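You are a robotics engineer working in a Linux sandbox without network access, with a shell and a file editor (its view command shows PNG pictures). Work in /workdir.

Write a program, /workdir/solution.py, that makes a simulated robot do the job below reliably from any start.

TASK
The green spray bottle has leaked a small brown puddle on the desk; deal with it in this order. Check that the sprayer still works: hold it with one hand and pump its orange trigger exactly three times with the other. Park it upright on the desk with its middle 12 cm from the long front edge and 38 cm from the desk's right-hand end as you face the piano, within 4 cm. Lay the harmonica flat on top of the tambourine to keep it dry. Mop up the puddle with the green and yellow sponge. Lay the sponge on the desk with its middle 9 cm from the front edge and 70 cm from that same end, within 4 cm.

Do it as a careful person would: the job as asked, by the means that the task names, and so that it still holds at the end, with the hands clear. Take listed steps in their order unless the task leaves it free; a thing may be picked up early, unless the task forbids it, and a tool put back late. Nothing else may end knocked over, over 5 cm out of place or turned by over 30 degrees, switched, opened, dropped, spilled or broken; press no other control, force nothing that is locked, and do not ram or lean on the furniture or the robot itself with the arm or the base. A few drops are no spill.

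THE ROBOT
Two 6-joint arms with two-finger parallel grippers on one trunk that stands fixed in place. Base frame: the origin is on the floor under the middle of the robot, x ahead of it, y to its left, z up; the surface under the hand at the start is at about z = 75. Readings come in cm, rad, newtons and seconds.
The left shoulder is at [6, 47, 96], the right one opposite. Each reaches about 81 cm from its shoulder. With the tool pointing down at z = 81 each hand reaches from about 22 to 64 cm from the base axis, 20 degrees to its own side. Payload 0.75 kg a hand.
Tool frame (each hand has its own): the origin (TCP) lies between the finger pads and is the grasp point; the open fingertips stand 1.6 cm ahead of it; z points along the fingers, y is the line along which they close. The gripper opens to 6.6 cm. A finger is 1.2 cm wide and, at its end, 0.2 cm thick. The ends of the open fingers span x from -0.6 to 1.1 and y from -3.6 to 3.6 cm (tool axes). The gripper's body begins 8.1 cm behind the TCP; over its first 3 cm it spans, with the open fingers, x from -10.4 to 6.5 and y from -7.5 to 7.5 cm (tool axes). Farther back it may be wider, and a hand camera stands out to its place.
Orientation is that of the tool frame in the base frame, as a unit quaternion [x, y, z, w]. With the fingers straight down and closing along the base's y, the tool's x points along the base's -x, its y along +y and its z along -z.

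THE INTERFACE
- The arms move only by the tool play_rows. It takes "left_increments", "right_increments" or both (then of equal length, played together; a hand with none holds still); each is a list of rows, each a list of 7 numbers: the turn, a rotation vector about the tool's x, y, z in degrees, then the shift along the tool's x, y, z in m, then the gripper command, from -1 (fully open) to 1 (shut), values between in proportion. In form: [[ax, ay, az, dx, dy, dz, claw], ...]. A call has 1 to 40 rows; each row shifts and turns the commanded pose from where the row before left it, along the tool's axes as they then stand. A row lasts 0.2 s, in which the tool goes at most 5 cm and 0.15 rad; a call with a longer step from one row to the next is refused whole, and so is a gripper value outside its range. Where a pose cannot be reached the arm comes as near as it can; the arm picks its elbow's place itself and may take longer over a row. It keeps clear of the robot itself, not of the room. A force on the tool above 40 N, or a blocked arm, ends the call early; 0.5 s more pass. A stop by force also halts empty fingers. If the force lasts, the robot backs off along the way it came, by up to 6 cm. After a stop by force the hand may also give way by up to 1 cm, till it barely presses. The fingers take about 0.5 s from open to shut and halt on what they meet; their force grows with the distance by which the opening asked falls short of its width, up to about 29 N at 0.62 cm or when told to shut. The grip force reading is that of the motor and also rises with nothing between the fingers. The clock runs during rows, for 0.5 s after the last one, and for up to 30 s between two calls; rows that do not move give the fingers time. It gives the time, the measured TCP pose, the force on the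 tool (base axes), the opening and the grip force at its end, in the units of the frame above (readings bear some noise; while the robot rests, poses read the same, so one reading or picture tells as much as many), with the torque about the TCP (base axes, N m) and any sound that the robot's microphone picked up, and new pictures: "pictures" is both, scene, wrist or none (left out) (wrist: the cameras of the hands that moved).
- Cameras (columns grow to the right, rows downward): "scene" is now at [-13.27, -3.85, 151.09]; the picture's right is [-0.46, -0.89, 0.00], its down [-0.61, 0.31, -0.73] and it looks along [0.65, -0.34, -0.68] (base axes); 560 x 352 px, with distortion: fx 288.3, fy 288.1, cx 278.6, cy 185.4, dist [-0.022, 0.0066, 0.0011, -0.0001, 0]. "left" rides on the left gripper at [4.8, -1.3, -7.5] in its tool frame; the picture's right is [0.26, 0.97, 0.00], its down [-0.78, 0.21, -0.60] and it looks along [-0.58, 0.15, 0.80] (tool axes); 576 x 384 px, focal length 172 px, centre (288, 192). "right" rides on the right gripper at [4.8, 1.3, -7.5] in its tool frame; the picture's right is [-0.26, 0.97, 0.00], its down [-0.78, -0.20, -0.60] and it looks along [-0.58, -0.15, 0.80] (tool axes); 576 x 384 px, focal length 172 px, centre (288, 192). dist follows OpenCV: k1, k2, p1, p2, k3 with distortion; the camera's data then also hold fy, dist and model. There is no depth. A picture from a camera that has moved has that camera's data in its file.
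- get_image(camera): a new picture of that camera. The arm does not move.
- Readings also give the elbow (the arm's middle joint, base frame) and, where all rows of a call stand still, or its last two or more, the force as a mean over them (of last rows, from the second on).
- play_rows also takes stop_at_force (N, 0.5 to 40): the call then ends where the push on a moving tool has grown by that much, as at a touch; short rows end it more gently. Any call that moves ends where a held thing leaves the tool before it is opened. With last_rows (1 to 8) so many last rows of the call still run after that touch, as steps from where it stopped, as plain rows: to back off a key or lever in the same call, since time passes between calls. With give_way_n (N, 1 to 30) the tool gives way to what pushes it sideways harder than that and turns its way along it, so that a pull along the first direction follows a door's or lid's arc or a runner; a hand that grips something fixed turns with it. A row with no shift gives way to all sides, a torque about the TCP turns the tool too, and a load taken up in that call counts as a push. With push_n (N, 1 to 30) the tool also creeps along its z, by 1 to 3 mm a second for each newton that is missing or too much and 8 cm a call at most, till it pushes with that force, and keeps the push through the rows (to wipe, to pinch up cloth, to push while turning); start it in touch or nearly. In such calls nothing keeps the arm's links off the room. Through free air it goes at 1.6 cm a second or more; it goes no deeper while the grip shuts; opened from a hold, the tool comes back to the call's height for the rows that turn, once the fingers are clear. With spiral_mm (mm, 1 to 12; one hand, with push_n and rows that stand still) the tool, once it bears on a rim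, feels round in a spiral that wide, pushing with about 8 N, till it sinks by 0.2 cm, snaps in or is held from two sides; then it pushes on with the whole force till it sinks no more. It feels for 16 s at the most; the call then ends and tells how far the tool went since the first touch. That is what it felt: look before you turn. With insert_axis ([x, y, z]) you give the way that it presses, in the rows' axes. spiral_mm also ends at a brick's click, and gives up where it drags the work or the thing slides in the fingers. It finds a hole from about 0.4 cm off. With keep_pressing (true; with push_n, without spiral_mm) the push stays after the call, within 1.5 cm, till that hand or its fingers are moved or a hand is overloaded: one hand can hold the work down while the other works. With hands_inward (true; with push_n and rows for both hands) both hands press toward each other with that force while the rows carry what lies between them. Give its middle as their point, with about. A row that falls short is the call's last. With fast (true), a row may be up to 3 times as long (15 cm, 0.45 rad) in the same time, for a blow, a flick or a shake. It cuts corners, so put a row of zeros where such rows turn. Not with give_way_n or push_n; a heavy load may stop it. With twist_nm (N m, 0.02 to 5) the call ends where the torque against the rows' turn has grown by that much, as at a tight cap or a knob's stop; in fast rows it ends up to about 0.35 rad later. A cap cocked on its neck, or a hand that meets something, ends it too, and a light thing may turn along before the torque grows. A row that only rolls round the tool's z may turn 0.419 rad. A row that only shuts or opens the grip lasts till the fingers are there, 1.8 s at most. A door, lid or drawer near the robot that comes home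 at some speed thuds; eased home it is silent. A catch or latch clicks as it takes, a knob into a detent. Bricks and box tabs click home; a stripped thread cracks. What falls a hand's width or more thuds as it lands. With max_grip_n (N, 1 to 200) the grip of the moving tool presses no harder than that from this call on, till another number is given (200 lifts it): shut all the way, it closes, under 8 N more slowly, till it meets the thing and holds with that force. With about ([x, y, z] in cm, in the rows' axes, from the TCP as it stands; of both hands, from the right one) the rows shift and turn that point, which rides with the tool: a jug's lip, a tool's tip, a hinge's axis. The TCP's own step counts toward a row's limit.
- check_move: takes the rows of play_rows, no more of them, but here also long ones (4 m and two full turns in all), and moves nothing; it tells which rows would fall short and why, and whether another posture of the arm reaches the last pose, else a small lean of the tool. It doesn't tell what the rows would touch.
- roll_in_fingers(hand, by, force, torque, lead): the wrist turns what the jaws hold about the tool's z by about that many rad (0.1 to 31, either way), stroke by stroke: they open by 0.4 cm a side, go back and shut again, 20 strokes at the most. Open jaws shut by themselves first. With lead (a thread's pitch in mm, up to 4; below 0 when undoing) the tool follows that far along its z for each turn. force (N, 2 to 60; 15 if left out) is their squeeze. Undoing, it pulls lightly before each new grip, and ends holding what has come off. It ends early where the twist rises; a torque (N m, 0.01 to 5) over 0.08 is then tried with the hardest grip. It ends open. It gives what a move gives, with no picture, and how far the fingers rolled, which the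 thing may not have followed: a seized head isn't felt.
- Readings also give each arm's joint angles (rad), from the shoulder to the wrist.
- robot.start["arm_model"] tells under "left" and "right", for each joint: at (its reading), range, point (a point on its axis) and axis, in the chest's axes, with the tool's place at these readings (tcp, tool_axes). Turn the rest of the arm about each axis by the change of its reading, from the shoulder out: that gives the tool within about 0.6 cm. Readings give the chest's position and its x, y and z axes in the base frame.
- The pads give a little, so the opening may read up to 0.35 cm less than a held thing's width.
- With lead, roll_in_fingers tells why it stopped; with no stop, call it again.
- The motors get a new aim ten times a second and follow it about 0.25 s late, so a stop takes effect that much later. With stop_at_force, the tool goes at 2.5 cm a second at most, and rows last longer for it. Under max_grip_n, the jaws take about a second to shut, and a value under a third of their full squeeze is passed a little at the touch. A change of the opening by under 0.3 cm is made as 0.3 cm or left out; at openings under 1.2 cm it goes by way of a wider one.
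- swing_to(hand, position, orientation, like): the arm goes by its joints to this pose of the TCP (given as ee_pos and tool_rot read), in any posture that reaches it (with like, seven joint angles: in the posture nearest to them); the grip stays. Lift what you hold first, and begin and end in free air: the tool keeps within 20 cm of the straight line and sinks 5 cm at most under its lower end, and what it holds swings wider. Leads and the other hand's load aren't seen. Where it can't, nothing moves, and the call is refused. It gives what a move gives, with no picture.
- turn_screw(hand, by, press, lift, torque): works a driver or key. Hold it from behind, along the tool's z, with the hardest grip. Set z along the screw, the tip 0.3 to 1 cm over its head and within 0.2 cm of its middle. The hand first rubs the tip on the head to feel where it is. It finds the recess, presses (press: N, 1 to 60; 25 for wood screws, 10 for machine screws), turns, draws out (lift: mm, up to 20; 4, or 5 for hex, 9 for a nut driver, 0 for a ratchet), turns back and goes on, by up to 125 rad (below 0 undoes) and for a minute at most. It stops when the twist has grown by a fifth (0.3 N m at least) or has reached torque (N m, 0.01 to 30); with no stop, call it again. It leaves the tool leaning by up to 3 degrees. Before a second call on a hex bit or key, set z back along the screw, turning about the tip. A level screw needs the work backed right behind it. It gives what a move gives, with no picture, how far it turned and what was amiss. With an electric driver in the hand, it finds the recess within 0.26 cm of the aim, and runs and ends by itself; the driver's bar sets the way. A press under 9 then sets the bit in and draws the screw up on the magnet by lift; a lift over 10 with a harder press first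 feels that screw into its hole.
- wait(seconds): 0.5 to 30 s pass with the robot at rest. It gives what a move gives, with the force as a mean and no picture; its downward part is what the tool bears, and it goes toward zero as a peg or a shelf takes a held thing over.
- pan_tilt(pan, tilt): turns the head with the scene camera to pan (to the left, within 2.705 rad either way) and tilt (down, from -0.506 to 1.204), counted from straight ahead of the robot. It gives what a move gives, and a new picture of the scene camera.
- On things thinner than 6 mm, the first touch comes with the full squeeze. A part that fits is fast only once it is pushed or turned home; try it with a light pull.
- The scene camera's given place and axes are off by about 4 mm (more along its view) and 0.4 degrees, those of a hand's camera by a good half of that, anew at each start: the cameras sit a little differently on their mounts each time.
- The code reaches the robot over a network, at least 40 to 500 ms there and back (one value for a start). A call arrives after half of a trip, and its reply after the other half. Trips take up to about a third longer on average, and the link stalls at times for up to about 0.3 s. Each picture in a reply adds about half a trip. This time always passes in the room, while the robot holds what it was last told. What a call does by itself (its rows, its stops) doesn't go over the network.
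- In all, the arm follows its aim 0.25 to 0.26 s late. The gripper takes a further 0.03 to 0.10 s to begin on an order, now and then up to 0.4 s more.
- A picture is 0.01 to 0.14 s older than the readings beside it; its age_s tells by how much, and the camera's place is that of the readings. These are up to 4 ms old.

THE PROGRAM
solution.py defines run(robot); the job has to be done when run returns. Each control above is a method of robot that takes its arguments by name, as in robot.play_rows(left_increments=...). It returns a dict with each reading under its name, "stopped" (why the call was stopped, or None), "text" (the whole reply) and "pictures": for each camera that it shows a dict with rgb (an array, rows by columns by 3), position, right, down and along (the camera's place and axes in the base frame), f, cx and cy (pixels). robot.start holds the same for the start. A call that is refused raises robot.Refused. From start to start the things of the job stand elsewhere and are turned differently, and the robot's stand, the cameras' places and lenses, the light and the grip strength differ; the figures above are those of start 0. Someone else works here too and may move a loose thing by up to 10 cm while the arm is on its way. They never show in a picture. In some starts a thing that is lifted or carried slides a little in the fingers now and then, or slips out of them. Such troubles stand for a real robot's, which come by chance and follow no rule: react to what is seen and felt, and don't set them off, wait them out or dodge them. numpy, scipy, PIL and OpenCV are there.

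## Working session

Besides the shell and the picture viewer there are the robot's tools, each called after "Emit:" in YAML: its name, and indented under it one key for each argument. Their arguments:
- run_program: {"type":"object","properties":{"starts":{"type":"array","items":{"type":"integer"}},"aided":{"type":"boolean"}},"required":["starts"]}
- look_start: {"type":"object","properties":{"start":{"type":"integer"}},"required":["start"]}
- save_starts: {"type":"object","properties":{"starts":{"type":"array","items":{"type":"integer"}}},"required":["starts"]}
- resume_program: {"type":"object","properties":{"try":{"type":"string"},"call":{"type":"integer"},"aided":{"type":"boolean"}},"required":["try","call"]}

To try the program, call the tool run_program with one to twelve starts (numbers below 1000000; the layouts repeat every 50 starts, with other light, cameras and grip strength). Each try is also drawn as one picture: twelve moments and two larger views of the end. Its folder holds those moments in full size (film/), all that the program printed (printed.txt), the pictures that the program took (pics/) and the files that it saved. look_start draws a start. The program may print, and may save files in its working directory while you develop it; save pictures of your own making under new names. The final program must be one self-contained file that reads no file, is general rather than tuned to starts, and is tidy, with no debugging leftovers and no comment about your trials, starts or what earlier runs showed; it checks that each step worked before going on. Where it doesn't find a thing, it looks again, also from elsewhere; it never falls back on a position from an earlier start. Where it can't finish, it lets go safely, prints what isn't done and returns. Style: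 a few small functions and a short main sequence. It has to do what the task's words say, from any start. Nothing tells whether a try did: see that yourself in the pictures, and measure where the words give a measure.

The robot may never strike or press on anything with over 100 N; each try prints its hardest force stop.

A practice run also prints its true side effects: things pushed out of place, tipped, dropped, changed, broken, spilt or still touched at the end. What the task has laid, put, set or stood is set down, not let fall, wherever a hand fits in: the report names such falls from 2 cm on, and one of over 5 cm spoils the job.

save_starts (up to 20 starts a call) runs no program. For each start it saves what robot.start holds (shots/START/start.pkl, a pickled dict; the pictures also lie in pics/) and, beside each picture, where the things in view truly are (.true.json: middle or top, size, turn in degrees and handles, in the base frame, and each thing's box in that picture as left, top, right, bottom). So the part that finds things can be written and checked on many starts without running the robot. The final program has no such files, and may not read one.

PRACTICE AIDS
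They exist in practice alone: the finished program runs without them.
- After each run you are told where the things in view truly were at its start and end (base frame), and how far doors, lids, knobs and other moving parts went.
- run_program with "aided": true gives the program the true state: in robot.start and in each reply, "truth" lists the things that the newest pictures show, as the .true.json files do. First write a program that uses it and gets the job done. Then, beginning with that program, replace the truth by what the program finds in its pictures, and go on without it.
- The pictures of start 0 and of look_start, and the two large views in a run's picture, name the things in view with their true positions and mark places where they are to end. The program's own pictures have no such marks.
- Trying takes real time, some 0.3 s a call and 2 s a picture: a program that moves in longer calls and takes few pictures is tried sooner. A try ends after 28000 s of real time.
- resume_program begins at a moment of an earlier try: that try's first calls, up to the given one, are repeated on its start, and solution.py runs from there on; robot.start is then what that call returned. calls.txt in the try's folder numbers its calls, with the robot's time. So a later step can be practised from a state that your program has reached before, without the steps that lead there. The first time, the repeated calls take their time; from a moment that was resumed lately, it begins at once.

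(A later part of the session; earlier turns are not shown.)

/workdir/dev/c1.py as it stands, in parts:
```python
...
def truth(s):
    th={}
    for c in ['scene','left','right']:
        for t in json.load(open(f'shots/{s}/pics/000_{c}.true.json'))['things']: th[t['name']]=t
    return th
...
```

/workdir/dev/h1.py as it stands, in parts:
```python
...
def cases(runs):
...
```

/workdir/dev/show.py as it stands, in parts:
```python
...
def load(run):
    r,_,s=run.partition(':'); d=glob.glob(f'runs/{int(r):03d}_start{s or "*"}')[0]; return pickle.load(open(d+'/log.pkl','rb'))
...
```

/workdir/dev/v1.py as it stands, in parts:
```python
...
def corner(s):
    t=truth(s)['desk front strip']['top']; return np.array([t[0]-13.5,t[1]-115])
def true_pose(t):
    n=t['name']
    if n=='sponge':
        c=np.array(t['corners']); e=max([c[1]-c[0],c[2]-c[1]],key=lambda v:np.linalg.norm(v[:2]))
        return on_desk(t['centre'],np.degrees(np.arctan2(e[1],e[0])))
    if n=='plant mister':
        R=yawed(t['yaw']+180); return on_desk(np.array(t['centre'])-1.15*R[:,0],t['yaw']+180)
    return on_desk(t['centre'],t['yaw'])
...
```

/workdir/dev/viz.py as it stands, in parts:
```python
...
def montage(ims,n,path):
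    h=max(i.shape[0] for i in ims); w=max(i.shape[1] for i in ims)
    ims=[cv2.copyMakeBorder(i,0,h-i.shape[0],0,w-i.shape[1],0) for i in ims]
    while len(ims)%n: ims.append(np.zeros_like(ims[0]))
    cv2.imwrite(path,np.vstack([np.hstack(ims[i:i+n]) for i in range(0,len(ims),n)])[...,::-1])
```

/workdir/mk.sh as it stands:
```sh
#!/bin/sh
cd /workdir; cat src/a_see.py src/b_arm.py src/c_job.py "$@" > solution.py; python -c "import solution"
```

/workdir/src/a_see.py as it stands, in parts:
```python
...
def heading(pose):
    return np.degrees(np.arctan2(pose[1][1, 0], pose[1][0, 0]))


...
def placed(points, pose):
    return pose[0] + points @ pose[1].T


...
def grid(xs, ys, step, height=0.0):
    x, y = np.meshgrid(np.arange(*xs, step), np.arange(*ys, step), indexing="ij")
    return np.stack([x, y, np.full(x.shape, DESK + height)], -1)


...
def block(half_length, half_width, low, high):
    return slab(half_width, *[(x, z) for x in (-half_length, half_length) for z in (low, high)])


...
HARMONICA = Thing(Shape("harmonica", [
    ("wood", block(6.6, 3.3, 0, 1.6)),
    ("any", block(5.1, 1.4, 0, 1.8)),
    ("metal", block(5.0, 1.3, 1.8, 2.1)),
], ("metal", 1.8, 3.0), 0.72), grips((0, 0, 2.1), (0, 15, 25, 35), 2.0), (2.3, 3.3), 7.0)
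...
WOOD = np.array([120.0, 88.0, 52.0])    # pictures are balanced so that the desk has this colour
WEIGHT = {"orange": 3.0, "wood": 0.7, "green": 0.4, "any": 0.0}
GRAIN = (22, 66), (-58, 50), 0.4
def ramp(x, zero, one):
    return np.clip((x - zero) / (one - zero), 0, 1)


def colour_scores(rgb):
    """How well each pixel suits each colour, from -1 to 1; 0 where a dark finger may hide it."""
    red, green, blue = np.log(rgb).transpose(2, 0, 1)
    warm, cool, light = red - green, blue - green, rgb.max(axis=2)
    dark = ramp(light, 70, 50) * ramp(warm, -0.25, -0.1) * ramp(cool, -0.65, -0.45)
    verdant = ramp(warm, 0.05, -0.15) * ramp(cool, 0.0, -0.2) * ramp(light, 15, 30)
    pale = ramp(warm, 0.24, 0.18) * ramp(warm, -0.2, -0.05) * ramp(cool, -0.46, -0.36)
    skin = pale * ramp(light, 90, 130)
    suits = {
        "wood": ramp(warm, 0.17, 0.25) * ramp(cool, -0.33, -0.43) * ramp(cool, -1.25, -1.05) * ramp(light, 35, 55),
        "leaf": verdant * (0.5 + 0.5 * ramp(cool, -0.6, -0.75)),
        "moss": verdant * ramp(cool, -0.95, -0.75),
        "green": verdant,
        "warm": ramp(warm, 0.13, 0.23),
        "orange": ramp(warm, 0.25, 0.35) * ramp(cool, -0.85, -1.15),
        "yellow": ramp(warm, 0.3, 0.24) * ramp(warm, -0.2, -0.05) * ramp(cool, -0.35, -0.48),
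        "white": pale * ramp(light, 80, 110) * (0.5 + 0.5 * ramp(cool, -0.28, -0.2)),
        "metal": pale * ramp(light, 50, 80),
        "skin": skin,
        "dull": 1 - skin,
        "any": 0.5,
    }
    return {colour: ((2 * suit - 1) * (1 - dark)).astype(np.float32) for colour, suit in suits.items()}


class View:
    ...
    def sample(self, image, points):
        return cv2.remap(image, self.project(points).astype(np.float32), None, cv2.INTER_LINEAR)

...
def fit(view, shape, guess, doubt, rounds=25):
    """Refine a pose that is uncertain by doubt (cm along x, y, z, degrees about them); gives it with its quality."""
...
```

```bash
cd /workdir && cat dev/h1.py dev/h2.py dev/v1.py dev/show.py dev/imgs.py; cat runs/019_start3/notes.txt | cut -c1-220 | head -150
```

```text
import sys; sys.path[:0]=['dev','src']
import numpy as np, cv2, a_see as S
from show import load, shapes
from viz import montage
def cases(runs):
    for run in runs:
        st,log,fits=load(run); last=None; seen=set()
        for f in fits:
            if f[1]!='harmonica': continue
            cam=log[f[0]][1].get('camera')
            if cam is None: last=f[5][0]; n=0; continue
            if f[2][2]<100 and f[0] not in seen and n in (0,2) and len(seen)<3:
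                seen.add(f[0]); v=S.View(log[f[0]][2]['pictures'][cam],f[4]); v.origin,v.axes=f[2],f[3]
                yield run,f[0]+1,v,last,f[5]
            n+=1
if __name__=='__main__':
    ims=[]
    for run,k,v,last,out in cases(sys.argv[1:]):
        g=S.grid((-8,8),(-4.5,4.5),0.06,2.0); g[...,2]-=75; pts=S.placed(g,last)
        a=np.clip(v.sample(v.rgb,pts),0,255).astype(np.uint8); b=(np.dstack([v.sample(v.scores[c],pts) for c in('wood','metal','metal')])*127+127).astype(np.uint8)
        im=np.vstack([a,b]).copy(); cv2.putText(im,f'{run} {k}',(2,12),0,.45,(255,255,0)); ims.append(im)
    montage(ims,len(ims),'tmp/a.png')
import sys; sys.path[:0]=['dev','src']
from h1 import *
import v1
ims=[]
cs=[(run,k,v,last) for run,k,v,last,out in cases(['17','19:1','19:2','19:3'])][::2]
for s in (2,5,7,9,11):
    v=v1.views(s)[0]; cs.append(('sc',s,v,S.fit(v,S.HARMONICA.shape,v1.true_pose(v1.truth(s)['harmonica']),(1,1,0,0,0,4))[0]))
for run,k,v,last in cs:
    g=S.grid((-8,8),(-4.5,4.5),0.06,2.0); g[...,2]-=75; pts=S.placed(g,last)
    c=v.sample(v.rgb,pts); R,G,B=c.transpose(2,0,1)
    t=((R-G)-0.6*(G-B)); 
    inside=(np.abs(g[...,0])<4)&(np.abs(g[...,1])<0.6); ring=(np.abs(g[...,0])<5)&(np.abs(g[...,1])>2.2)&(np.abs(g[...,1])<3.5)
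    print(run,k,'in',np.percentile(t[inside],[5,50,95]).round(),'out',np.percentile(t[ring],[5,50,95]).round())
    im=np.vstack([np.clip(c,0,255).astype(np.uint8),np.dstack([np.clip(127+t*15,0,255).astype(np.uint8)]*3)]); ims.append(im)
montage(ims,len(ims),'tmp/a.png')
import sys,pickle,time; sys.path[:0]=['src','dev']
from a_see import *
from viz import montage
from c1 import truth
def views(s,_c={}):
    if not _c: _c.update(pickle.load(open('tmp/views6.pkl','rb')))
    out=[]
    for cam,g,o,a in _c[s]:
        v=View(cam,g); v.origin,v.axes=o,a; out.append(v)
    return out
def corner(s):
    t=truth(s)['desk front strip']['top']; return np.array([t[0]-13.5,t[1]-115])
def true_pose(t):
    n=t['name']
    if n=='sponge':
        c=np.array(t['corners']); e=max([c[1]-c[0],c[2]-c[1]],key=lambda v:np.linalg.norm(v[:2]))
        return on_desk(t['centre'],np.degrees(np.arctan2(e[1],e[0])))
    if n=='plant mister':
        R=yawed(t['yaw']+180); return on_desk(np.array(t['centre'])-1.15*R[:,0],t['yaw']+180)
    return on_desk(t['centre'],t['yaw'])
SH={'plant mister':BOTTLE.shape,'sponge':SPONGE.shape,'harmonica':HARMONICA.shape,'tambourine':TAMBOURINE}
if __name__=='__main__':
  for s in range(1,13):
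    v,l,r,_=views(s); th=truth(s); out=f'{s:2d}'; t0=time.time()
    for n,sh in SH.items():
        p,q=search(v,sh); tp=true_pose(th[n]); m=360 if n[0]=='p' else 180
        if n[0]=='h': out+=' jug %.2f'%best_fit(v,sh,[corner(s)+[34,27.5]])[1]
        if n[0]=='p': v.overlook(placed(vertices(sh),p),'metal')
        out+=' | %s %4.1f %4.1f %3.0f q%.2f'%(n[:2],*(p[0]-tp[0])[:2],0 if sh is TAMBOURINE else (heading(p)-heading(tp)+m/2)%m-m/2,q)
    c=corner(s)
    e=[border(w,grid((8,32),ys,0.25)[::-1],0.2,2)[0]-c[0] for w,ys in ((l,(22,52)),(r,(-50,-28)))]
    n=border(v,grid((25,42),(-90,-40),0.25).transpose(1,0,2)[::-1],0.3,8)[1]-c[1]
    g=grid((c[0]+2,c[0]+32),(c[1]+30,c[1]+100),.25); m=stains(v,g)&(apart(g,p[0])>14); lab,k=ndimage.label(m); sz=np.bincount(lab.ravel())[1:]/16
    print(out,'| e %.1f %.1f n %.1f'%(*e,n),'pud',np.round(g[lab==1+sz.argmax()].mean(0)[:2]-c,1),np.sort(sz)[::-1][:3].round(),'%.0fs'%(time.time()-t0))
import sys,pickle,glob; sys.path[:0]=['dev','src']
import numpy as np, cv2
from viz import montage
import a_see as S
def load(run):
    r,_,s=run.partition(':'); d=glob.glob(f'runs/{int(r):03d}_start{s or "*"}')[0]; return pickle.load(open(d+'/log.pkl','rb'))
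def shapes(): return {v.name:v for v in [getattr(v,'shape',None) if isinstance(v,S.Thing) else v for v in vars(S).values()] if isinstance(v,S.Shape)}
def draw(im,view,shape,pose,col=(255,0,255),z=1,o=(0,0)):
    for c,p in shape.parts:
        if c in('wood',): continue
        h=cv2.convexHull((((view.project(pose[0]+p@pose[1].T)-o+.5)*z-.5)*16).astype(np.int32)); cv2.polylines(im,[h],True,col,1,cv2.LINE_AA,4)
if __name__=='__main__':
    ims=[]
    for a in sys.argv[1:]:
        if a[0]=='r': st,log,fits=load(a[1:])[:3]; continue
        k=int(a.rstrip('zn'))-1
        for cam,p in log[k][2]['pictures'].items():
            z,o=(1,np.zeros(2))
            fs=[f for f in fits if f[0]==k and 'n' not in a]
            if 'z' in a: z,o=(2,np.array([150,50.])) if cam!='scene' else (2.5,np.array([150,90.]))
            im=cv2.warpAffine(p['rgb'],np.column_stack([np.eye(2)*z,(-o+.5)*z-.5]),(560,360),flags=cv2.INTER_CUBIC)
            for f in fs:
                v=S.View(p,f[4]); v.origin,v.axes=f[2],f[3]; draw(im,v,shapes()[f[1]],f[5][0],z=z,o=o)
            cv2.putText(im,a,(3,14),0,0.5,(255,255,0)); ims.append(im)
    montage(ims,2 if len(ims)==4 else min(3,len(ims)),'tmp/a.png')
import sys; sys.path[:0]=['dev','src']
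from show import load
log=load(sys.argv[1])[1]; a,b=map(int,sys.argv[2:4])
print(*[str(k+1)+''.join(sys.argv[4:]) for k,l in enumerate(log) if a<=k+1<=b and l[2].get('pictures')])
[1 2s]   nudge r [ 32.35 -14.31 108.28] -> True lag [-0.1 -0.2  0.1] F [-10. -14. -11.] w 6.60 0.10
[4 18s] fit 4 spray bottle [43.55 -7.26 75.  ] [-62.   0.   0.] q 0.39
[4 18s] fit 4 tambourine [62.41 -6.21 75.  ] [24.  0.  0.] q 0.80
[5 18s] reg [ 0.38 -0.28 -0.38] [-0.68  1.64  0.04] 0.90
[6 18s] reg [ 0.57  1.02 -0.15] [-0.79  0.45  1.56] 0.82
[6 18s] corner [ 23.   -59.25   0.  ]
[7 25s] fit 7 spray bottle [43.61 -7.26 75.  ] [-63.   0.   0.] q 0.39
[8 28s] fit 8 spray bottle [43.58 -7.26 75.  ] [-62.   0.   0.] q 0.39
[8 28s] fit 8 spray bottle [43.58 -7.26 75.  ] [-62.   0.   0.] q 0.39
[8 28s] plan right slack 4.18 grip [ 0.3  0.  20.7] z [-0.87  0.   -0.5 ] camhigh 0.87 goal [ 32.5 -11.5  75. ] [-105.    0.    0.]
[11 43s] reg [-0.2  -0.8  -0.49] [-0.3  -0.34 -0.76] 0.89
[11 43s] fit 11 spray bottle [43.86 -7.21 75.  ] [-65.   0.   0.] q 0.59
[12 45s]   settle r [ 44.3   -7.46 100.67] miss [-0.31 -0.03 -0.47] lag [ 0.3 -0.2  0.8] F [4. 1. 6.] w 6.60 0.00
[13 45s] fit 13 spray bottle [44.03 -7.11 75.  ] [-65.   0.   0.] q 0.49
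[14 46s]   settle r [44.33 -7.28 99.02] miss [-0.18 -0.11 -0.02] lag [ 0.3 -0.2  0.8] F [5. 0. 6.] w 6.60 0.10
[15 46s] lens [ 0.05  0.12 -0.27] 0.84
[15 46s] fit 15 spray bottle [44.16 -7.27 75.  ] [-65.   0.   0.] q 0.50
[15 46s]   settle r [44.33 -7.28 99.02] miss [-0.04 -0.26 -0.02] lag [ 0.3 -0.2  0.8] F [5. 0. 6.] w 6.60 0.10
[20 51s]   lower r [44.34 -7.48 95.6 ] -> -0.1 lag [0.1 0.2 0.8] F [3. 1. 5.] w 6.60 0.00
[21 54s]   jaws r [44.32 -7.5  95.47] -> None lag [0.1 0.2 0.7] F [1. 0. 5.] w 2.37 31.70
[26 59s]   settle r [44.34 -7.57 99.32] miss [-0.14  0.12 -0.12] lag [ 0.3  0.1 -1.9] F [18. 10. -4.] w 2.37 32.30
[28 62s]   settle r [ 32.56 -11.82  99.03] miss [-0.14  0.03  0.17] lag [ 0.1  0.  -1.5] F [11. 10. -8.] w 2.37 31.80
[33 84s] lens [-0.13 -0.12  0.14] 0.85
[33 84s] fit 33 spray bottle [ 33.48 -13.4   78.82] [-106.    0.    4.] q 0.20
[34 84s] lens [-0.12 -0.11  0.14] 0.81
[34 84s] fit 34 sprayer [ 31.04 -13.81  78.45] [-109.   -3.   -2.] q 0.73
[36 86s]   settle l [ 25.71 -12.76  94.3 ] miss [-0.07  0.12  0.2 ] lag [-0.1  0.2 -0.2] F [-0. 12.  3.] w 6.60 0.00
[37 86s] lens [-0.13 -0.16  0.15] 0.93
[37 86s] fit 37 sprayer [ 30.57 -13.38  78.37] [-110.   -2.   -3.] q 0.88
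[39 89s]   settle l [ 27.72 -13.48  94.3 ] miss [0.   0.09 0.08] lag [-0.1  0.2  0.2] F [-2. 21.  4.] w 6.60 0.00
[40 89s] lens [-0.16 -0.19  0.14] 0.94
[40 89s] fit 40 sprayer [ 30.2  -13.16  78.42] [-111.   -2.   -4.] q 0.89
[45 94s]   settle l [ 28.34 -13.63  94.56] miss [-0.06  0.07 -0.14] lag [ 0.   0.2 -2.6] F [ 0.  2. -8.] w 6.60 0.00
[46 94s] lens [-0.12 -0.16  0.13] 0.94
[46 94s] fit 46 sprayer [ 30.18 -13.05  78.45] [-111.   -2.   -4.] q 0.89
[49 97s]   settle l [ 30.39 -14.52  94.05] miss [-0.07  0.22  0.24] lag [0.1 0.3 0.1] F [-2. 23.  4.] w 6.60 0.00
[50 98s]   relax l [ 30.37 -14.39  93.8 ] -> None lag [-0.   0.1 -1. ] F [  1. -18.  -3.] w 6.60 0.10
[52 103s] TROUBLE the sprayer did not click
[53 105s]   jaws l [ 30.5  -14.36  94.11] -> None lag [ 0.1  0.2 -0.6] F [ 0. 10.  0.] w 6.57 0.10
[54 108s]   nudge l [ 22.2  -11.5   93.79] -> True lag [ 0.2 -0.1 -1.7] F [  1. -21.  -8.] w 6.57 0.00
[58 130s]   jaws l [ 33.3   36.06 107.67] -> None lag [ 0.3  0.1 -0.3] F [11. -4.  3.] w 6.57 0.00
[58 130s]   settle r [ 32.42 -11.96  99.59] miss [ 0.1   0.15 -0.39] lag [ 0.  -0.1 -0.9] F [ 2.  2. -6.] w 2.37 32.10
[59 133s]   settle r [44.17 -7.62 98.71] miss [0.12 0.08 0.49] lag [-0.1 -0.1 -0.5] F [-23. -11.  -7.] w 2.37 31.90
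[66 138s]   lower r [44.37 -7.37 95.5 ] -> 0.6 lag [0.3 0.  1.6] F [ 6.  0. 12.] w 2.37 31.80
[67 140s]   relax r [44.24 -7.53 95.54] -> None lag [-0.1 -0.2 -0.7] F [-20.  -8.  -6.] w 2.37 32.10
[68 143s]   jaws r [44.25 -7.57 95.53] -> None lag [-0.1 -0.2 -0.7] F [ 2.  1. -1.] w 6.57 0.20
[69 145s]   nudge r [ 44.55  -7.33 100.23] -> True lag [ 0.2  0.  -2. ] F [-3. -1. -8.] w 6.57 0.00
[70 147s]   jaws r [ 44.57  -7.34 100.44] -> None lag [ 0.2  0.  -1.8] F [ 4.  3. -6.] w 6.57 0.20
[71 149s]   nudge r [ 44.76  -7.25 106.25] -> True lag [ 0.4  0.1 -2. ] F [-1. -0. -9.] w 6.57 0.10
[74 160s] fit 74 spray bottle [43.95 -9.3  75.  ] [-66.   0.   0.] q 0.43
[74 160s] fit 74 spray bottle [43.95 -9.3  75.  ] [-66.   0.   0.] q 0.43
[74 160s] plan right slack 2.66 grip [ 0.3  0.  20.7] z [-0.5   0.   -0.87] camhigh 0.50 goal [ 32.5 -11.5  75. ] [-105.    0.    0.]
[77 174s] lens [ 0.01  0.14 -0.36] 0.81
[77 174s] reg [-0.27  0.18 -0.04] [-0.22 -0.07  0.25] 0.91
[77 174s] fit 77 spray bottle [44.13 -8.93 75.  ] [-65.   0.   0.] q 0.57
[78 176s]   settle r [ 43.93  -9.22 100.64] miss [ 0.33  0.02 -0.44] lag [ 0.2 -0.1  0.9] F [5. 2. 7.] w 6.57 0.00
[79 176s] fit 79 spray bottle [44.11 -8.85 75.  ] [-65.   0.   0.] q 0.54
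[80 177s]   settle r [44.18 -9.02 98.92] miss [ 0.06 -0.1   0.08] lag [0.1 0.  0.8] F [5. 3. 7.] w 6.57 0.00
[81 177s] lens [ 0.01  0.12 -0.35] 0.83
[81 177s] fit 81 spray bottle [44.15 -8.78 75.  ] [-65.   0.   0.] q 0.49
[81 177s]   settle r [44.18 -9.02 98.92] miss [ 0.1  -0.03  0.08] lag [0.1 0.  0.8] F [5. 3. 7.] w 6.57 0.00
[85 181s]   lower r [44.27 -9.03 95.76] -> 0.06 lag [0.1 0.1 0.8] F [4. 3. 6.] w 6.57 0.10
[86 184s]   jaws r [44.28 -9.05 95.53] -> None lag [0.1 0.1 0.6] F [-7. -4.  3.] w 2.37 32.20
[89 187s]   settle r [44.38 -9.06 98.61] miss [-0.11  0.04  0.59] lag [ 0.3 -0.2 -3. ] F [  3.   3. -13.] w 2.37 32.30
[91 190s]   settle r [ 32.68 -11.81  99.04] miss [-0.25  0.02  0.16] lag [ 0.3  0.1 -1.6] F [11. 10. -6.] w 2.37 32.20
[96 212s] lens [-0.1  -0.16  0.11] 0.88
[96 212s] fit 96 spray bottle [ 33.53 -13.65  78.52] [-106.    1.    3.] q 0.25
[97 212s] lens [-0.1  -0.14  0.09] 0.91
[97 212s] fit 97 sprayer [ 31.92 -13.9   78.29] [-111.   -2.   -1.] q 0.68
[98 214s]   settle l [ 26.17 -13.05  94.34] miss [-0.08  0.13 -0.14] lag [0.  0.3 0.2] F [-2. 21.  5.] w 6.57 0.00
[99 214s] lens [-0.11 -0.13  0.09] 0.93
[99 214s] fit 99 sprayer [ 31.49 -14.17  78.29] [-110.   -3.   -2.] q 0.84
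[100 216s]   settle l [ 28.26 -13.98  94.39] miss [ 0.06  0.1  -0.15] lag [-0.1  0.2  0.3] F [-2. 23.  5.] w 6.57 0.10
[101 216s] lens [-0.11 -0.14  0.11] 0.93
[101 216s] fit 101 sprayer [ 31.26 -14.2   78.33] [-109.   -3.   -2.] q 0.85
[102 217s]   settle l [ 28.9  -14.07  94.35] miss [ 0.01 -0.02 -0.07] lag [-0.1  0.2  0.3] F [-3. 24.  4.] w 6.57 0.10
[103 217s] lens [-0.09 -0.13  0.12] 0.94
[103 217s] fit 103 sprayer [ 31.29 -14.16  78.38] [-109.   -3.   -2.] q 0.85
[104 219s]   settle l [ 31.04 -14.78  94.24] miss [-0.04 -0.07  0.01] lag [-0.   0.2  0.2] F [-4. 25.  4.] w 6.57 0.10
[105 220s]   relax l [ 31.08 -14.79  94.18] -> None lag [ 0.  -0.  -0.8] F [ -0. -12.  -3.] w 6.57 0.00
[106 222s] SOUND click
[108 228s] SOUND click
[110 237s] SOUND click
[112 242s]   jaws l [ 31.06 -14.65  94.96] -> None lag [0.  0.1 0. ] F [-2. 18.  4.] w 6.57 0.10
[113 244s]   nudge l [ 22.87 -11.81  93.53] -> True lag [ 0.3 -0.  -1.8] F [  0. -22.  -7.] w 6.57 0.00
[116 264s] plan right slack 7.11 grip [ 0.3  0.  20.7] z [-0.5   0.   -0.87] camhigh 0.50 goal [ 35.16 -20.67  75.  ] [-105.    0.    0.]
[118 266s]   settle r [ 32.4  -11.66  99.15] miss [0.34 0.01 0.05] lag [-0.2 -0.4 -0.4] F [-11. -12. -10.] w 2.37 32.00
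[120 269s]   settle r [ 35.07 -21.19  99.1 ] miss [0.01 0.23 0.1 ] lag [ 0.  -0.1 -1.2] F [10.  7. -7.] w 2.37 31.30
[128 277s]   lower r [ 35.23 -20.58  95.47] -> 0.57 lag [0.1 0.4 1.4] F [ 3.  2. 14.] w 2.37 31.50
[129 278s]   relax r [ 34.95 -20.87  95.71] -> None lag [-0.3 -0.3 -0.5] F [-12.  -7. -11.] w 2.37 32.40
[130 281s]   jaws r [ 35.14 -20.69  96.03] -> None lag [-0.1 -0.1 -0.1] F [-4. -2. -3.] w 6.57 0.10
[131 283s]   nudge r [ 35.27 -20.64 101.18] -> True lag [ 0.  -0.1 -1. ] F [ -1.  -0. -10.] w 6.57 0.00
[132 285s]   nudge r [ 35.33 -20.59 107.17] -> True lag [ 0.1 -0.  -1. ] F [ 0. -0. -9.] w 6.57 0.00
[135 296s] fit 135 spray bottle [ 34.35 -21.11  75.  ] [-101.    0.    0.] q 0.53
[135 296s] fit 135 spray bottle [ 34.35 -21.11  75.  ] [-101.    0.    0.] q 0.53
[136 302s] fit 136 spray bottle [ 34.31 -21.1   75.  ] [-101.    0.    0.] q 0.53
[136 302s] fit 136 tambourine [62.34 -6.34 75.  ] [18.  0.  0.] q 0.92
[136 302s] fit 136 harmonica [47.8  10.16 75.  ] [82.  0.  0.] q 0.91
[136 302s] plan right slack -inf
[136 302s] stains 62.88
[136 302s] plan left slack 2.45 grip [2.  0.  2.1] z [-0.42  0.   -0.91] camhigh 0.42 goal [39.   -6.25 75.  ] [90.  0.  0.]
[139 320s] reg [0.14 0.64 0.11] [ 0.15 -0.07  0.58] 0.87
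[139 320s] fit 139 harmonica [48.08 10.34 75.  ] [82.  0.  0.] q 0.65
[140 323s]   settle l [48.51 12.23 81.84] miss [-0.17  0.1  -0.24] lag [ 0.3 -0.1  0.5] F [ 3. -0.  6.] w 6.57 0.10
[141 323s] fit 141 harmonica [48.12 10.3  75.  ] [82.  0.  0.] q 0.63
[142 324s]   settle l [48.24 12.26 80.27] miss [0.16 0.02 0.13] lag [ 0.1 -0.1  0.4] F [-6.  4.  4.] w 6.57 0.10
[143 324s] fit 143 harmonica [48.11 10.17 75.  ] [82.  0.  0.] q 0.62
[143 324s]   settle l [48.24 12.26 80.27] miss [ 0.15 -0.1   0.13] lag [ 0.1 -0.1  0.4] F [-6.  4.  4.] w 6.57 0.10
[147 328s]   lower l [48.39 12.11 77.14] -> 0.04 lag [-0.1 -0.1  0.2] F [-16.  11.   5.] w 6.57 0.10
[148 331s]   jaws l [48.54 12.01 77.06] -> None lag [ 0.1 -0.2  0.2] F [-10.   6.   2.] w 2.70 31.90
[150 333s]   settle l [48.67 12.04 80.15] miss [-0.15 -0.02 -0.05] lag [-0.2  0.2 -1.8] F [ 15. -10.  -7.] w 2.70 31.90
[151 337s]   settle l [39.04 -4.1  80.27] miss [-0.04 -0.15 -0.17] lag [0.  0.1 0.2] F [-15.  20.   0.] w 2.70 31.90
[156 341s]   lower l [39.17 -4.57 77.14] -> 0.84 lag [ 0.2 -0.1  1. ] F [-10.  14.  10.] w 2.70 32.00
[157 342s]   relax l [39.03 -4.41 77.25] -> None lag [-0.1  0.2 -0.6] F [-10.  13.  -1.] w 2.70 32.30
[158 344s]   jaws l [39.15 -4.44 77.32] -> None lag [-0.   0.1 -0.5] F [-4.  4. -1.] w 6.60 0.00
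[159 346s]   nudge l [38.69 -4.03 81.43] -> True lag [-0.5  0.5 -2.4] F [-2.  3. -9.] w 6.60 0.10
[160 348s]   nudge l [38.89 -4.2  87.46] -> True lag [-0.3  0.4 -2.4] F [-2.  1. -9.] w 6.60 0.10
[163 361s] fit 163 spray bottle [ 34.33 -21.11  75.  ] [-101.    0.    0.] q 0.52
[163 361s] fit 163 harmonica [38.8  -5.99 75.  ] [-91.   0.   0.] q 0.90
[163 361s] plan right slack -2.58 grip [2.  0.  2.1] z [-0.26  0.   -0.97] camhigh 0.26 goal [62.34 -6.34 79.8 ] [-105.    0.    0.]
[163 361s] TROUBLE the harmonica cannot be carried there
[164 368s]   jaws l [ 33.36  36.03 107.78] -> None lag [ 0.4  0.  -0.2] F [ 8. -4.  2.] w 6.60 0.10
[165 370s]   jaws r [ 32.92 -40.05 108.01] -> None lag [-0.1 -0.1  0. ] F [1. 0. 0.] w 6.57 0.10
[166 371s] fit 166 spray bottle [ 34.35 -21.11  75.  ] [-102.    0.    0.] q 0.53
[166 371s] fit 166 tambourine [62.37 -6.35 75.  ] [18.  0.  0.] q 0.92
[166 371s] fit 166 harmonica [38.81 -6.02 75.  ] [89.  0.  0.] q 0.90
[166 371s] plan right slack -2.58 grip [-2.   0.   2.1] z [ 0.26  0.   -0.97] camhigh 0.26 goal [62.37 -6.35 79.8 ] [75.  0.  0.]
[166 371s] stains 64.06
[166 371s] plan left slack -inf
[166 371s] TROUBLE the harmonica is out of reach
[167 380s]   jaws l [ 33.27  36.09 107.82] -> None lag [ 0.3  0.1 -0.2] F [ 5. -2.  0.] w 6.60 0.00
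[168 382s]   jaws r [ 32.92 -40.05 108.03] -> None lag [-0.1 -0.1  0. ] F [0. 0. 0.] w 6.57 0.00
[169 383s] fit 169 spray bottle [ 34.33 -21.11  75.  ] [-101.    0.    0.] q 0.53
[169 383s] fit 169 tambourine [62.35 -6.35 75.  ] [1. 0. 0.] q 0.92
[169 383s] fit 169 harmonica [38.82 -5.98 75.  ] [89.  0.  0.] q 0.90
[169 383s] plan right slack -2.58 grip [-2.   0.   2.1] z [ 0.26  0.   -0.97] camhigh 0.26 goal [62.35 -6.35 79.8 ] [75.  0.  0.]
[169 383s] stains 64.56
[169 383s] plan left slack -inf
[169 383s] TROUBLE the harmonica is out of reach
[170 391s]   jaws l [ 33.22  36.13 107.87] -> None lag [ 0.2  0.1 -0.1] F [ 5. -2.  0.] w 6.60 0.10
[171 393s]   jaws r [ 32.92 -40.05 107.99] -> None lag [-0.1 -0.1 -0. ] F [3. 0. 2.] w 6.57 0.10
[172 394s] fit 172 spray bottle [ 34.32 -21.09  75.  ] [-101.    0.    0.] q 0.52
[172 394s] fit 172 tambourine [62.37 -6.36 75.  ] [49.  0.  0.] q 0.93
[172 394s] fit 172 harmonica [38.81 -6.   75.  ] [-91.   0.   0.] q 0.90
[172 394s] plan right slack -2.58 grip [2.  0.  2.1] z [-0.26  0.   -0.97] camhigh 0.26 goal [62.37 -6.36 79.8 ] [-105.    0.    0.]
[172 394s] stains 63.38
[172 394s] plan left slack -inf
[172 394s] TROUBLE the harmonica is out of reach
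[173 401s]   jaws l [ 33.22  36.16 107.9 ] -> None lag [ 0.2  0.2 -0.1] F [ 3. -2.  0.] w 6.60 0.00
[174 404s]   jaws r [ 32.91 -40.06 107.98] -> None lag [-0.1 -0.1 -0. ] F [2. 0. 1.] w 6.57 0.00
```

```bash
cd /workdir && cat > dev/q1.py <<'E'
import sys; sys.path[:0]=['dev','src']
from show import load
st,log,fits=load('19:3')
for k in (50,51,52,105,106,107,108,109):
    n,kw,r=log[k-1]
    print(k,n,r['clock'],'L',r['left_ee_pos'],r['left_width'],r['left_gripper_force'],'R',r['right_ee_pos'],r['right_width'],r['right_contact_force'],r['right_wrist_torque'],r.get('heard'),r['stopped'])
for run in ('19:1','19:2','17'):
    st,log,fits=load(run)
    for k,(n,kw,r) in enumerate(log):
        if r.get('heard'): print(run,k+1,r['heard'],r['left_width'],r['left_gripper_force'],r['right_width'])
E
python dev/q1.py; python dev/show.py r19:3 40z 46z 101z 103z; grep -n "" runs/019_start3/printed.txt | head -40; ls runs/019_start3
```

```text
50 play_rows 98.0 L [29.99, -14.11, 94.18] 6.6 0.1 R [32.19, -12.2, 100.03] 2.37 [4.1, 1.5, -6.6] [-0.13, -0.12, -0.02] None None
51 play_rows 100.7 L [30.48, -13.4, 93.47] 3.48 0.1 R [32.25, -12.28, 99.99] 2.37 [4.3, 1.3, -6.5] [-0.12, -0.04, 0.08] None None
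52 play_rows 103.1 L [30.13, -14.03, 94.42] 6.57 0.1 R [32.17, -12.24, 100.06] 2.37 [2.7, 1.3, -5.8] [-0.14, -0.16, 0.01] None None
105 play_rows 219.5 L [30.7, -14.51, 94.56] 6.57 0.0 R [32.48, -12.29, 100.08] 2.37 [4.9, 3.6, -7.2] [-0.01, 0.06, 0.0] None None
106 play_rows 222.3 L [30.85, -14.02, 94.3] 4.02 30.8 R [32.44, -12.34, 100.04] 2.37 [4.0, 4.7, -7.3] [-0.39, 0.21, -0.03] click None
107 play_rows 224.5 L [30.65, -14.38, 94.86] 6.6 0.2 R [32.42, -12.2, 100.13] 2.37 [2.3, 4.5, -8.1] [0.28, -0.08, -0.14] None None
108 play_rows 227.8 L [30.88, -14.04, 94.54] 4.2 32.2 R [32.48, -12.38, 100.07] 2.37 [3.6, 3.9, -7.8] [-0.29, 0.03, -0.02] click None
109 play_rows 230.0 L [30.58, -14.36, 95.08] 6.6 0.1 R [32.39, -12.21, 100.18] 2.37 [2.3, 3.7, -8.3] [0.29, -0.12, -0.15] None None
19:1 49 click 4.04 33.2 2.37
19:1 51 click 4.21 32.3 2.37
19:1 53 click 4.56 32.8 2.37
19:2 55 click 3.96 25.2 2.36
19:2 57 click 3.96 24.9 2.36
19:2 59 click 3.92 19.8 2.36
17 40 click 4.05 27.6 2.37
17 42 click 4.56 27.9 2.37
17 44 click 4.91 24.4 2.37
1:[52] Trying to pump the sprayer three times: the sprayer did not click.
2:[163] Trying to lay the harmonica on the tambourine: the harmonica cannot be carried there.
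3:[166] Trying to lay the harmonica on the tambourine: the harmonica is out of reach.
4:[169] Trying to lay the harmonica on the tambourine: the harmonica is out of reach.
5:[172] Trying to lay the harmonica on the tambourine: the harmonica is out of reach.
6:[175] Trying to lay the harmonica on the tambourine: the harmonica is out of reach.
7:[178] Trying to lay the harmonica on the tambourine: the harmonica is out of reach.
8:[181] Trying to lay the harmonica on the tambourine: it has been tried often enough.
9:Not done: lay the harmonica on the tambourine; mop up the puddle; lay the sponge down
calls.txt
film
film.png
log.pkl
notes.txt
pics
printed.txt
solution.py
```

View /workdir/tmp/a.png

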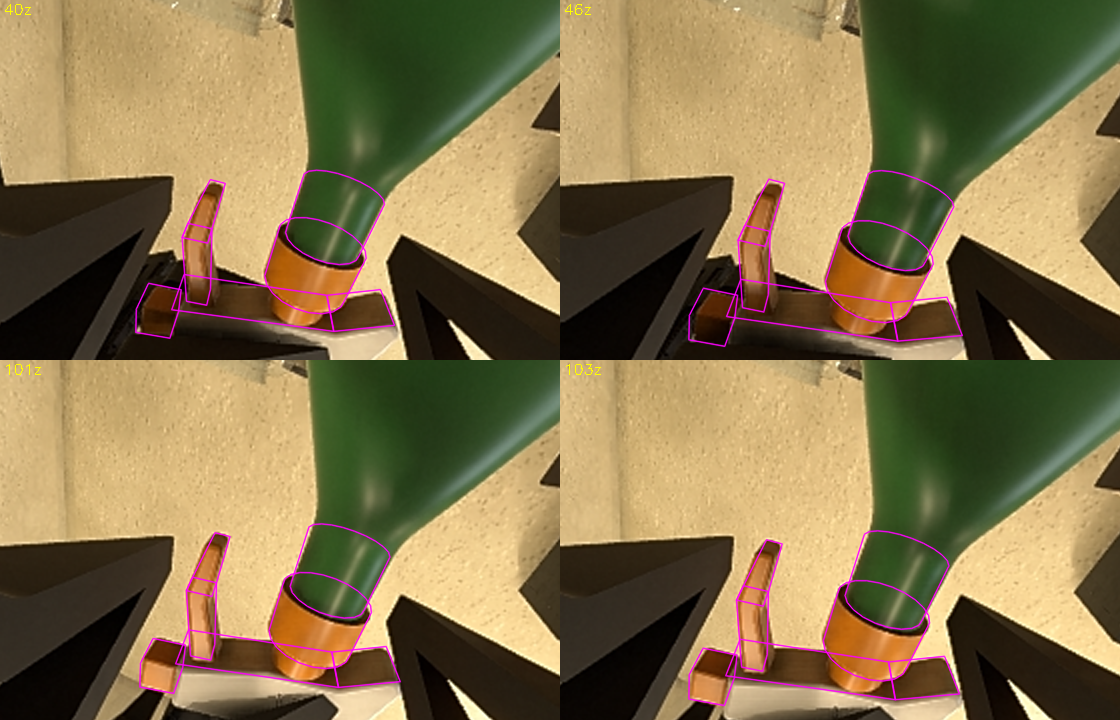

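```bash
cd /workdir && cat > dev/q2.py <<'E'
import sys; sys.path[:0]=['dev','src']
import numpy as np, v1
from a_see import *
np.set_printoptions(precision=0,suppress=True,linewidth=200)
for s in range(30):
    try: th=v1.truth(s)
    except Exception as e: print(s,e); continue
    c=v1.corner(s)
    out='%2d c %s'%(s,c)
    for n in ('plant mister','harmonica','sponge','tambourine'):
        if n in th:
            p=v1.true_pose(th[n]); out+=' | %s %3.0f %3.0f y%4.0f'%(n[:2],*p[0][:2],heading(p))
    print(out)
print(list(th))
E
python dev/q2.py; cat dev/c1.py | head -20
```

```text
 0 c [ 23. -70.] | pl  36 -18 y  12 | ha  47  -5 y -90 | sp  43  17 y-131 | ta  60 -19 y -90
 1 c [ 23. -60.] | pl  29  -2 y-172 | ha  47  -2 y  96 | sp  26  20 y 112 | ta  60  -9 y -90
 2 c [ 18. -60.] | pl  24  -6 y 170 | ha  42   5 y -90 | sp  32  26 y-142 | ta  56 -10 y -87
 3 c [ 23. -60.] | pl  44  -8 y -65 | ha  48  10 y -98 | sp  28  14 y-115 | ta  62  -6 y   0
 4 c [ 18. -60.] | pl  32  -8 y-162 | ha  42   5 y -90 | sp  31  31 y-141 | ta  56  -9 y -90
 5 c [ 18. -65.] | pl  30 -14 y 158 | ha  42   0 y -90 | sp  30  25 y-128 | ta  56 -14 y -90
 6 c [ 23. -65.] | pl  43 -26 y  64 | ha  47   0 y -90 | sp  43  21 y-149 | ta  60 -14 y -90
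 7 c [ 18. -65.] | pl  31 -15 y -60 | ha  42   0 y -90 | sp  39  14 y-130 | ta  56 -14 y -90
 8 c [ 18. -60.] | pl  27 -11 y 139 | ha  42   5 y -90 | sp  25  20 y-157 | ta  56  -9 y -90
 9 c [ 23. -60.] | pl  31 -13 y  84 | ha  47   5 y -90 | sp  41  22 y 174 | ta  60  -9 y -90
10 c [ 18. -65.] | pl  33 -18 y 113 | ha  42   0 y -90 | sp  36  28 y 104 | ta  56 -14 y -90
11 c [ 18. -65.] | pl  24 -11 y  14 | ha  43   4 y -79 | sp  25  17 y 115 | ta  56 -14 y -90
12 c [ 23. -65.] | pl  44 -21 y 124 | ha  48   5 y  94 | sp  44  17 y 172 | ta  60 -14 y -90
13 c [ 23. -65.] | pl  35 -16 y  38 | ha  47   0 y -90 | sp  25  13 y  90 | ta  60 -14 y -90
14 c [ 18. -65.] | pl  28 -19 y -23 | ha  42   0 y -90 | sp  32  16 y -94 | ta  56  -9 y-177
15 c [ 23. -60.] | pl  31 -13 y 138 | ha  47   5 y -90 | sp  40  32 y 173 | ta  61  -6 y -92
16 c [ 18. -70.] | pl  38 -30 y  77 | ha  36 -13 y 174 | sp  40  12 y-138 | ta  56 -19 y -90
17 c [ 18. -60.] | pl  40  -8 y -93 | ha  42   5 y -90 | sp  30  28 y-166 | ta  56  -9 y -90
18 c [ 18. -70.] | pl  25 -24 y  17 | ha  43   3 y  88 | sp  31   9 y-111 | ta  53 -17 y   3
19 c [ 18. -65.] | pl  32 -15 y -81 | ha  42   0 y -90 | sp  32  13 y-156 | ta  56 -14 y -90
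20 c [ 23. -65.] | pl  45 -13 y -91 | ha  47   0 y -90 | sp  44  19 y 138 | ta  60 -14 y -90
21 c [ 23. -65.] | pl  41 -17 y -48 | ha  47   0 y -90 | sp  28   7 y 178 | ta  60 -14 y -90
22 c [ 23. -65.] | pl  44 -16 y -86 | ha  47   0 y -90 | sp  43  20 y 161 | ta  60 -14 y -90
23 c [ 18. -65.] | pl  23 -15 y  19 | ha  42   0 y -90 | sp  29  17 y-109 | ta  56 -14 y -90
24 c [ 18. -65.] | pl  24 -10 y-177 | ha  44   7 y  85 | sp  31  16 y-145 | ta  57 -14 y -91
25 c [ 23. -65.] | pl  29  -6 y -98 | ha  45 -12 y  67 | sp  33  16 y-164 | ta  60 -14 y -90
26 c [ 18. -65.] | pl  24 -15 y 113 | ha  44   5 y -93 | sp  37  20 y 122 | ta  56 -14 y -90
27 c [ 18. -65.] | pl  38 -11 y -70 | ha  42   0 y -90 | sp  35  18 y 145 | ta  56 -13 y -91
28 c [ 18. -65.] | pl  21 -12 y  55 | ha  39 -12 y  69 | sp  36  10 y 176 | ta  56 -15 y  -1
29 c [ 18. -65.] | pl  23 -13 y 100 | ha  43   6 y -93 | sp  33  12 y 163 | ta  57 -13 y  92
['plant mister', 'plant mister trigger', 'desk front strip', 'harmonica', 'tambourine', 'sponge', 'wireless headphones', 'water jug', 'lid', 'yellow memory stick', 'blue memory stick', 'water bottle']
import sys; sys.path.insert(0,'dev')
from viz import *; import json
def truth(s):
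    th={}
    for c in ['scene','left','right']:
        for t in json.load(open(f'shots/{s}/pics/000_{c}.true.json'))['things']: th[t['name']]=t
    return th
if __name__=='__main__':
  rows=[]
  for s in range(30):
    d=pickle.load(open(f'shots/{s}/start.pkl','rb')); p=d['pictures']['scene']; th=truth(s)
    def col(P,r=1):
        u,v=np.round(project(p,P)).astype(int); return np.median(p['rgb'][v-r:v+r+1,u-r:u+r+1].reshape(-1,3),0)
    X,Y=np.meshgrid(np.arange(26,45.),np.arange(-40,25.)); uv=np.round(project(p,np.stack([X,Y,75+0*X],-1))).astype(int).reshape(-1,2)
    uv=uv[(uv[:,0]>0)&(uv[:,1]<352)]
    wood=np.median(p['rgb'][uv[:,1],uv[:,0]],0)
    b=np.array(th['plant mister']['centre']); 
    sp=col(np.array(th['sponge']['centre'])+[0,0,1.6]); bo=col(b+[0,0,-2]); hd=col(b+[0,0,11],0); ta=col(np.array(th['tambourine']['centre'])+[-3,3,2.4]); ha=col(np.array(th['harmonica']['centre'])+[0.5,0,1],0)
    g=np.array([120,88,52])/wood
    f=lambda c:'%3d %3d %3d'%tuple(c*g)
```

```bash
cd /workdir && python - <<'E'
import re
p='src/a_see.py'; s=open(p).read()
s=s.replace('''    skin = pale * ramp(light, 90, 130)
''','''    skin = pale * ramp(light, 90, 130)
    reddish = ramp(rgb @ [1, -1.6, 0.6], -1, 4) * ramp(light, 225, 205)    # glare pales the desk, but leaves it this
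''')
s=s.replace('''        "leaf": verdant *''','''        "desk": reddish * ramp(cool, -1.25, -1.05) * ramp(light, 35, 55),
        "leaf": verdant *''')
s=s.replace('"metal": pale * ramp(light, 50, 80),','"metal": pale * ramp(light, 50, 80) * (1 - reddish),')
s=s.replace('("wood", block(6.6, 3.3, 0, 1.6))','("desk", block(6.6, 3.3, 0, 1.6))')
s=s.replace('WEIGHT = {"orange": 3.0, "wood": 0.7,','WEIGHT = {"orange": 3.0, "desk": 0.7,')
open(p,'w').write(s)
E
sed -i "s/if c in('wood',)/if c in('desk',)/" dev/show.py
cat > dev/h3.py <<'E'
import sys; sys.path[:0]=['dev','src']
from h1 import *
np.set_printoptions(precision=2,suppress=True)
ims=[]
for run,k,v,last,out in cases(sys.argv[1:]):
    p,q=S.fit(v,S.HARMONICA.shape,last,(1,1,0,0,0,6))
    print(run,k,'old %.2f'%out[1],'new %.2f'%q,(p[0]-out[0][0])[:2],'%.0f'%(S.heading(p)-S.heading(out[0])))
    g=S.grid((-8,8),(-4.5,4.5),0.08,2.0); g[...,2]-=75; pts=S.placed(g,p)
    a=np.clip(v.sample(v.rgb,pts),0,255).astype(np.uint8); b=(np.dstack([v.sample(v.scores[c],pts) for c in('desk','metal','metal')])*127+127).astype(np.uint8)
    im=np.vstack([a,b]).copy(); cv2.putText(im,f'{run} {k}',(2,12),0,.45,(255,255,0)); ims.append(im)
montage(ims,len(ims),'tmp/a.png')
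E
export OMP_NUM_THREADS=1; python dev/h3.py 17 19:1 19:2 19:3 & python dev/v1.py > tmp/v1.txt; wait; cat tmp/v1.txt
```

```text
17 69 old 0.81 new 0.86 [ 0.05 -0.  ] 0
17 73 old 0.75 new 0.82 [0.01 0.23] -0
19:1 81 old 0.82 new 0.90 [ 0.06 -0.12] -0
19:1 85 old 0.73 new 0.86 [ 0.14 -0.05] 1
19:1 121 old 0.60 new 0.85 [-0.03  0.04] -1
19:2 85 old 0.48 new 0.91 [-1.16  0.18] 13
19:2 92 old 0.48 new 0.91 [0.07 0.04] -2
19:2 99 old 0.47 new 0.90 [ 0.03 -0.01] -1
19:3 139 old 0.65 new 0.87 [ 0.06 -0.29] 0
19:3 143 old 0.62 new 0.81 [ 0.15 -0.28] 1
 1 | pl -0.2  0.1  -1 q0.54 | sp  0.3  0.3   0 q0.83 jug 0.61 | ha  9.2 -29.9 -30 q0.61 | ta -0.3  0.1   0 q0.92 | e -0.2 -0.2 n -0.5 pud [16.2 65.3] [38.  2.  2.] 12s
 2 | pl -0.9 -0.1  -0 q0.49 | sp -0.6 -0.0  -0 q0.81 jug 0.60 | ha -0.8 -0.3   1 q0.83 | ta -1.4 -0.3   0 q0.93 | e 0.0 -0.5 n -1.2 pud [15.2 64.8] [44.  9.  1.] 18s
 3 | pl -0.1  0.3   3 q0.38 | sp  0.6  0.3   0 q0.82 jug 0.61 | ha  0.3  0.2   0 q0.87 | ta -0.0 -0.0   0 q0.80 | e 0.2 0.0 n 0.8 pud [16.3 65.3] [37.  7.] 13s
 4 | pl -0.7 -0.5  -0 q0.60 | sp  0.0 -0.3   0 q0.84 jug 0.59 | ha -0.0 -0.7  -2 q0.84 | ta -0.7 -0.6   0 q0.87 | e 1.0 -0.2 n -1.5 pud [15.8 64.6] [44.  8.  0.] 14s
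 5 | pl  0.1  0.1   1 q0.59 | sp  0.4  0.2   0 q0.83 jug 0.60 | ha  0.4  0.1   2 q0.85 | ta -0.2  0.1   0 q0.89 | e 1.0 1.0 n -0.5 pud [16.3 65. ] [45.  9.  1.] 11s
 6 | pl  0.3  0.2  -7 q0.57 | sp  1.3  0.3   1 q0.81 jug 0.46 | ha  1.1  0.0  -1 q0.82 | ta  0.5 -0.1   0 q0.93 | e 0.2 0.0 n -0.2 pud [17.  65.1] [47. 12.  2.] 12s
 7 | pl -0.9  0.1   1 q0.55 | sp -0.7  0.5   0 q0.82 jug 0.60 | ha -0.8  0.4  -0 q0.82 | ta -1.4  0.4   0 q0.81 | e 0.2 0.0 n -0.2 pud [15.1 65.4] [45.  5.  1.] 11s
 8 | pl -0.1  0.6   2 q0.55 | sp  0.4  0.1   0 q0.72 jug 0.60 | ha  0.2  0.2  -1 q0.86 | ta -0.5  0.4   0 q0.93 | e 0.8 1.0 n 0.5 pud [16.3 65.2] [43.  3.  2.] 11s
 9 | pl  0.1  0.3  -3 q0.59 | sp  0.5  0.4  -0 q0.82 jug 0.62 | ha  0.5  0.2   1 q0.86 | ta  0.1  0.4   0 q0.92 | e -0.5 0.5 n -0.2 pud [16.5 65.2] [46. 11.  4.] 10s
10 | pl -1.4  0.3   2 q0.62 | sp -1.0 -0.5  -0 q0.74 jug 0.60 | ha -1.1 -0.2   1 q0.79 | ta -1.8  0.2   0 q0.84 | e 0.2 0.0 n -0.2 pud [15.  64.8] [43.  6.  2.] 10s
11 | pl  0.2 -0.2  -4 q0.58 | sp  0.5 -0.5   1 q0.74 jug 0.58 | ha  0.3 -0.5   1 q0.80 | ta -0.4 -0.3   0 q0.94 | e 1.5 0.8 n -0.8 pud [16.3 64.5] [45.  5.  4.] 11s
12 | pl  0.0  0.6   4 q0.45 | sp  0.5  0.3  -1 q0.80 jug 0.63 | ha  0.1  0.2   2 q0.87 | ta -0.0  0.6   0 q0.79 | e -0.2 0.2 n -0.2 pud [16.4 65.3] [45. 10.  2.] 11s
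```

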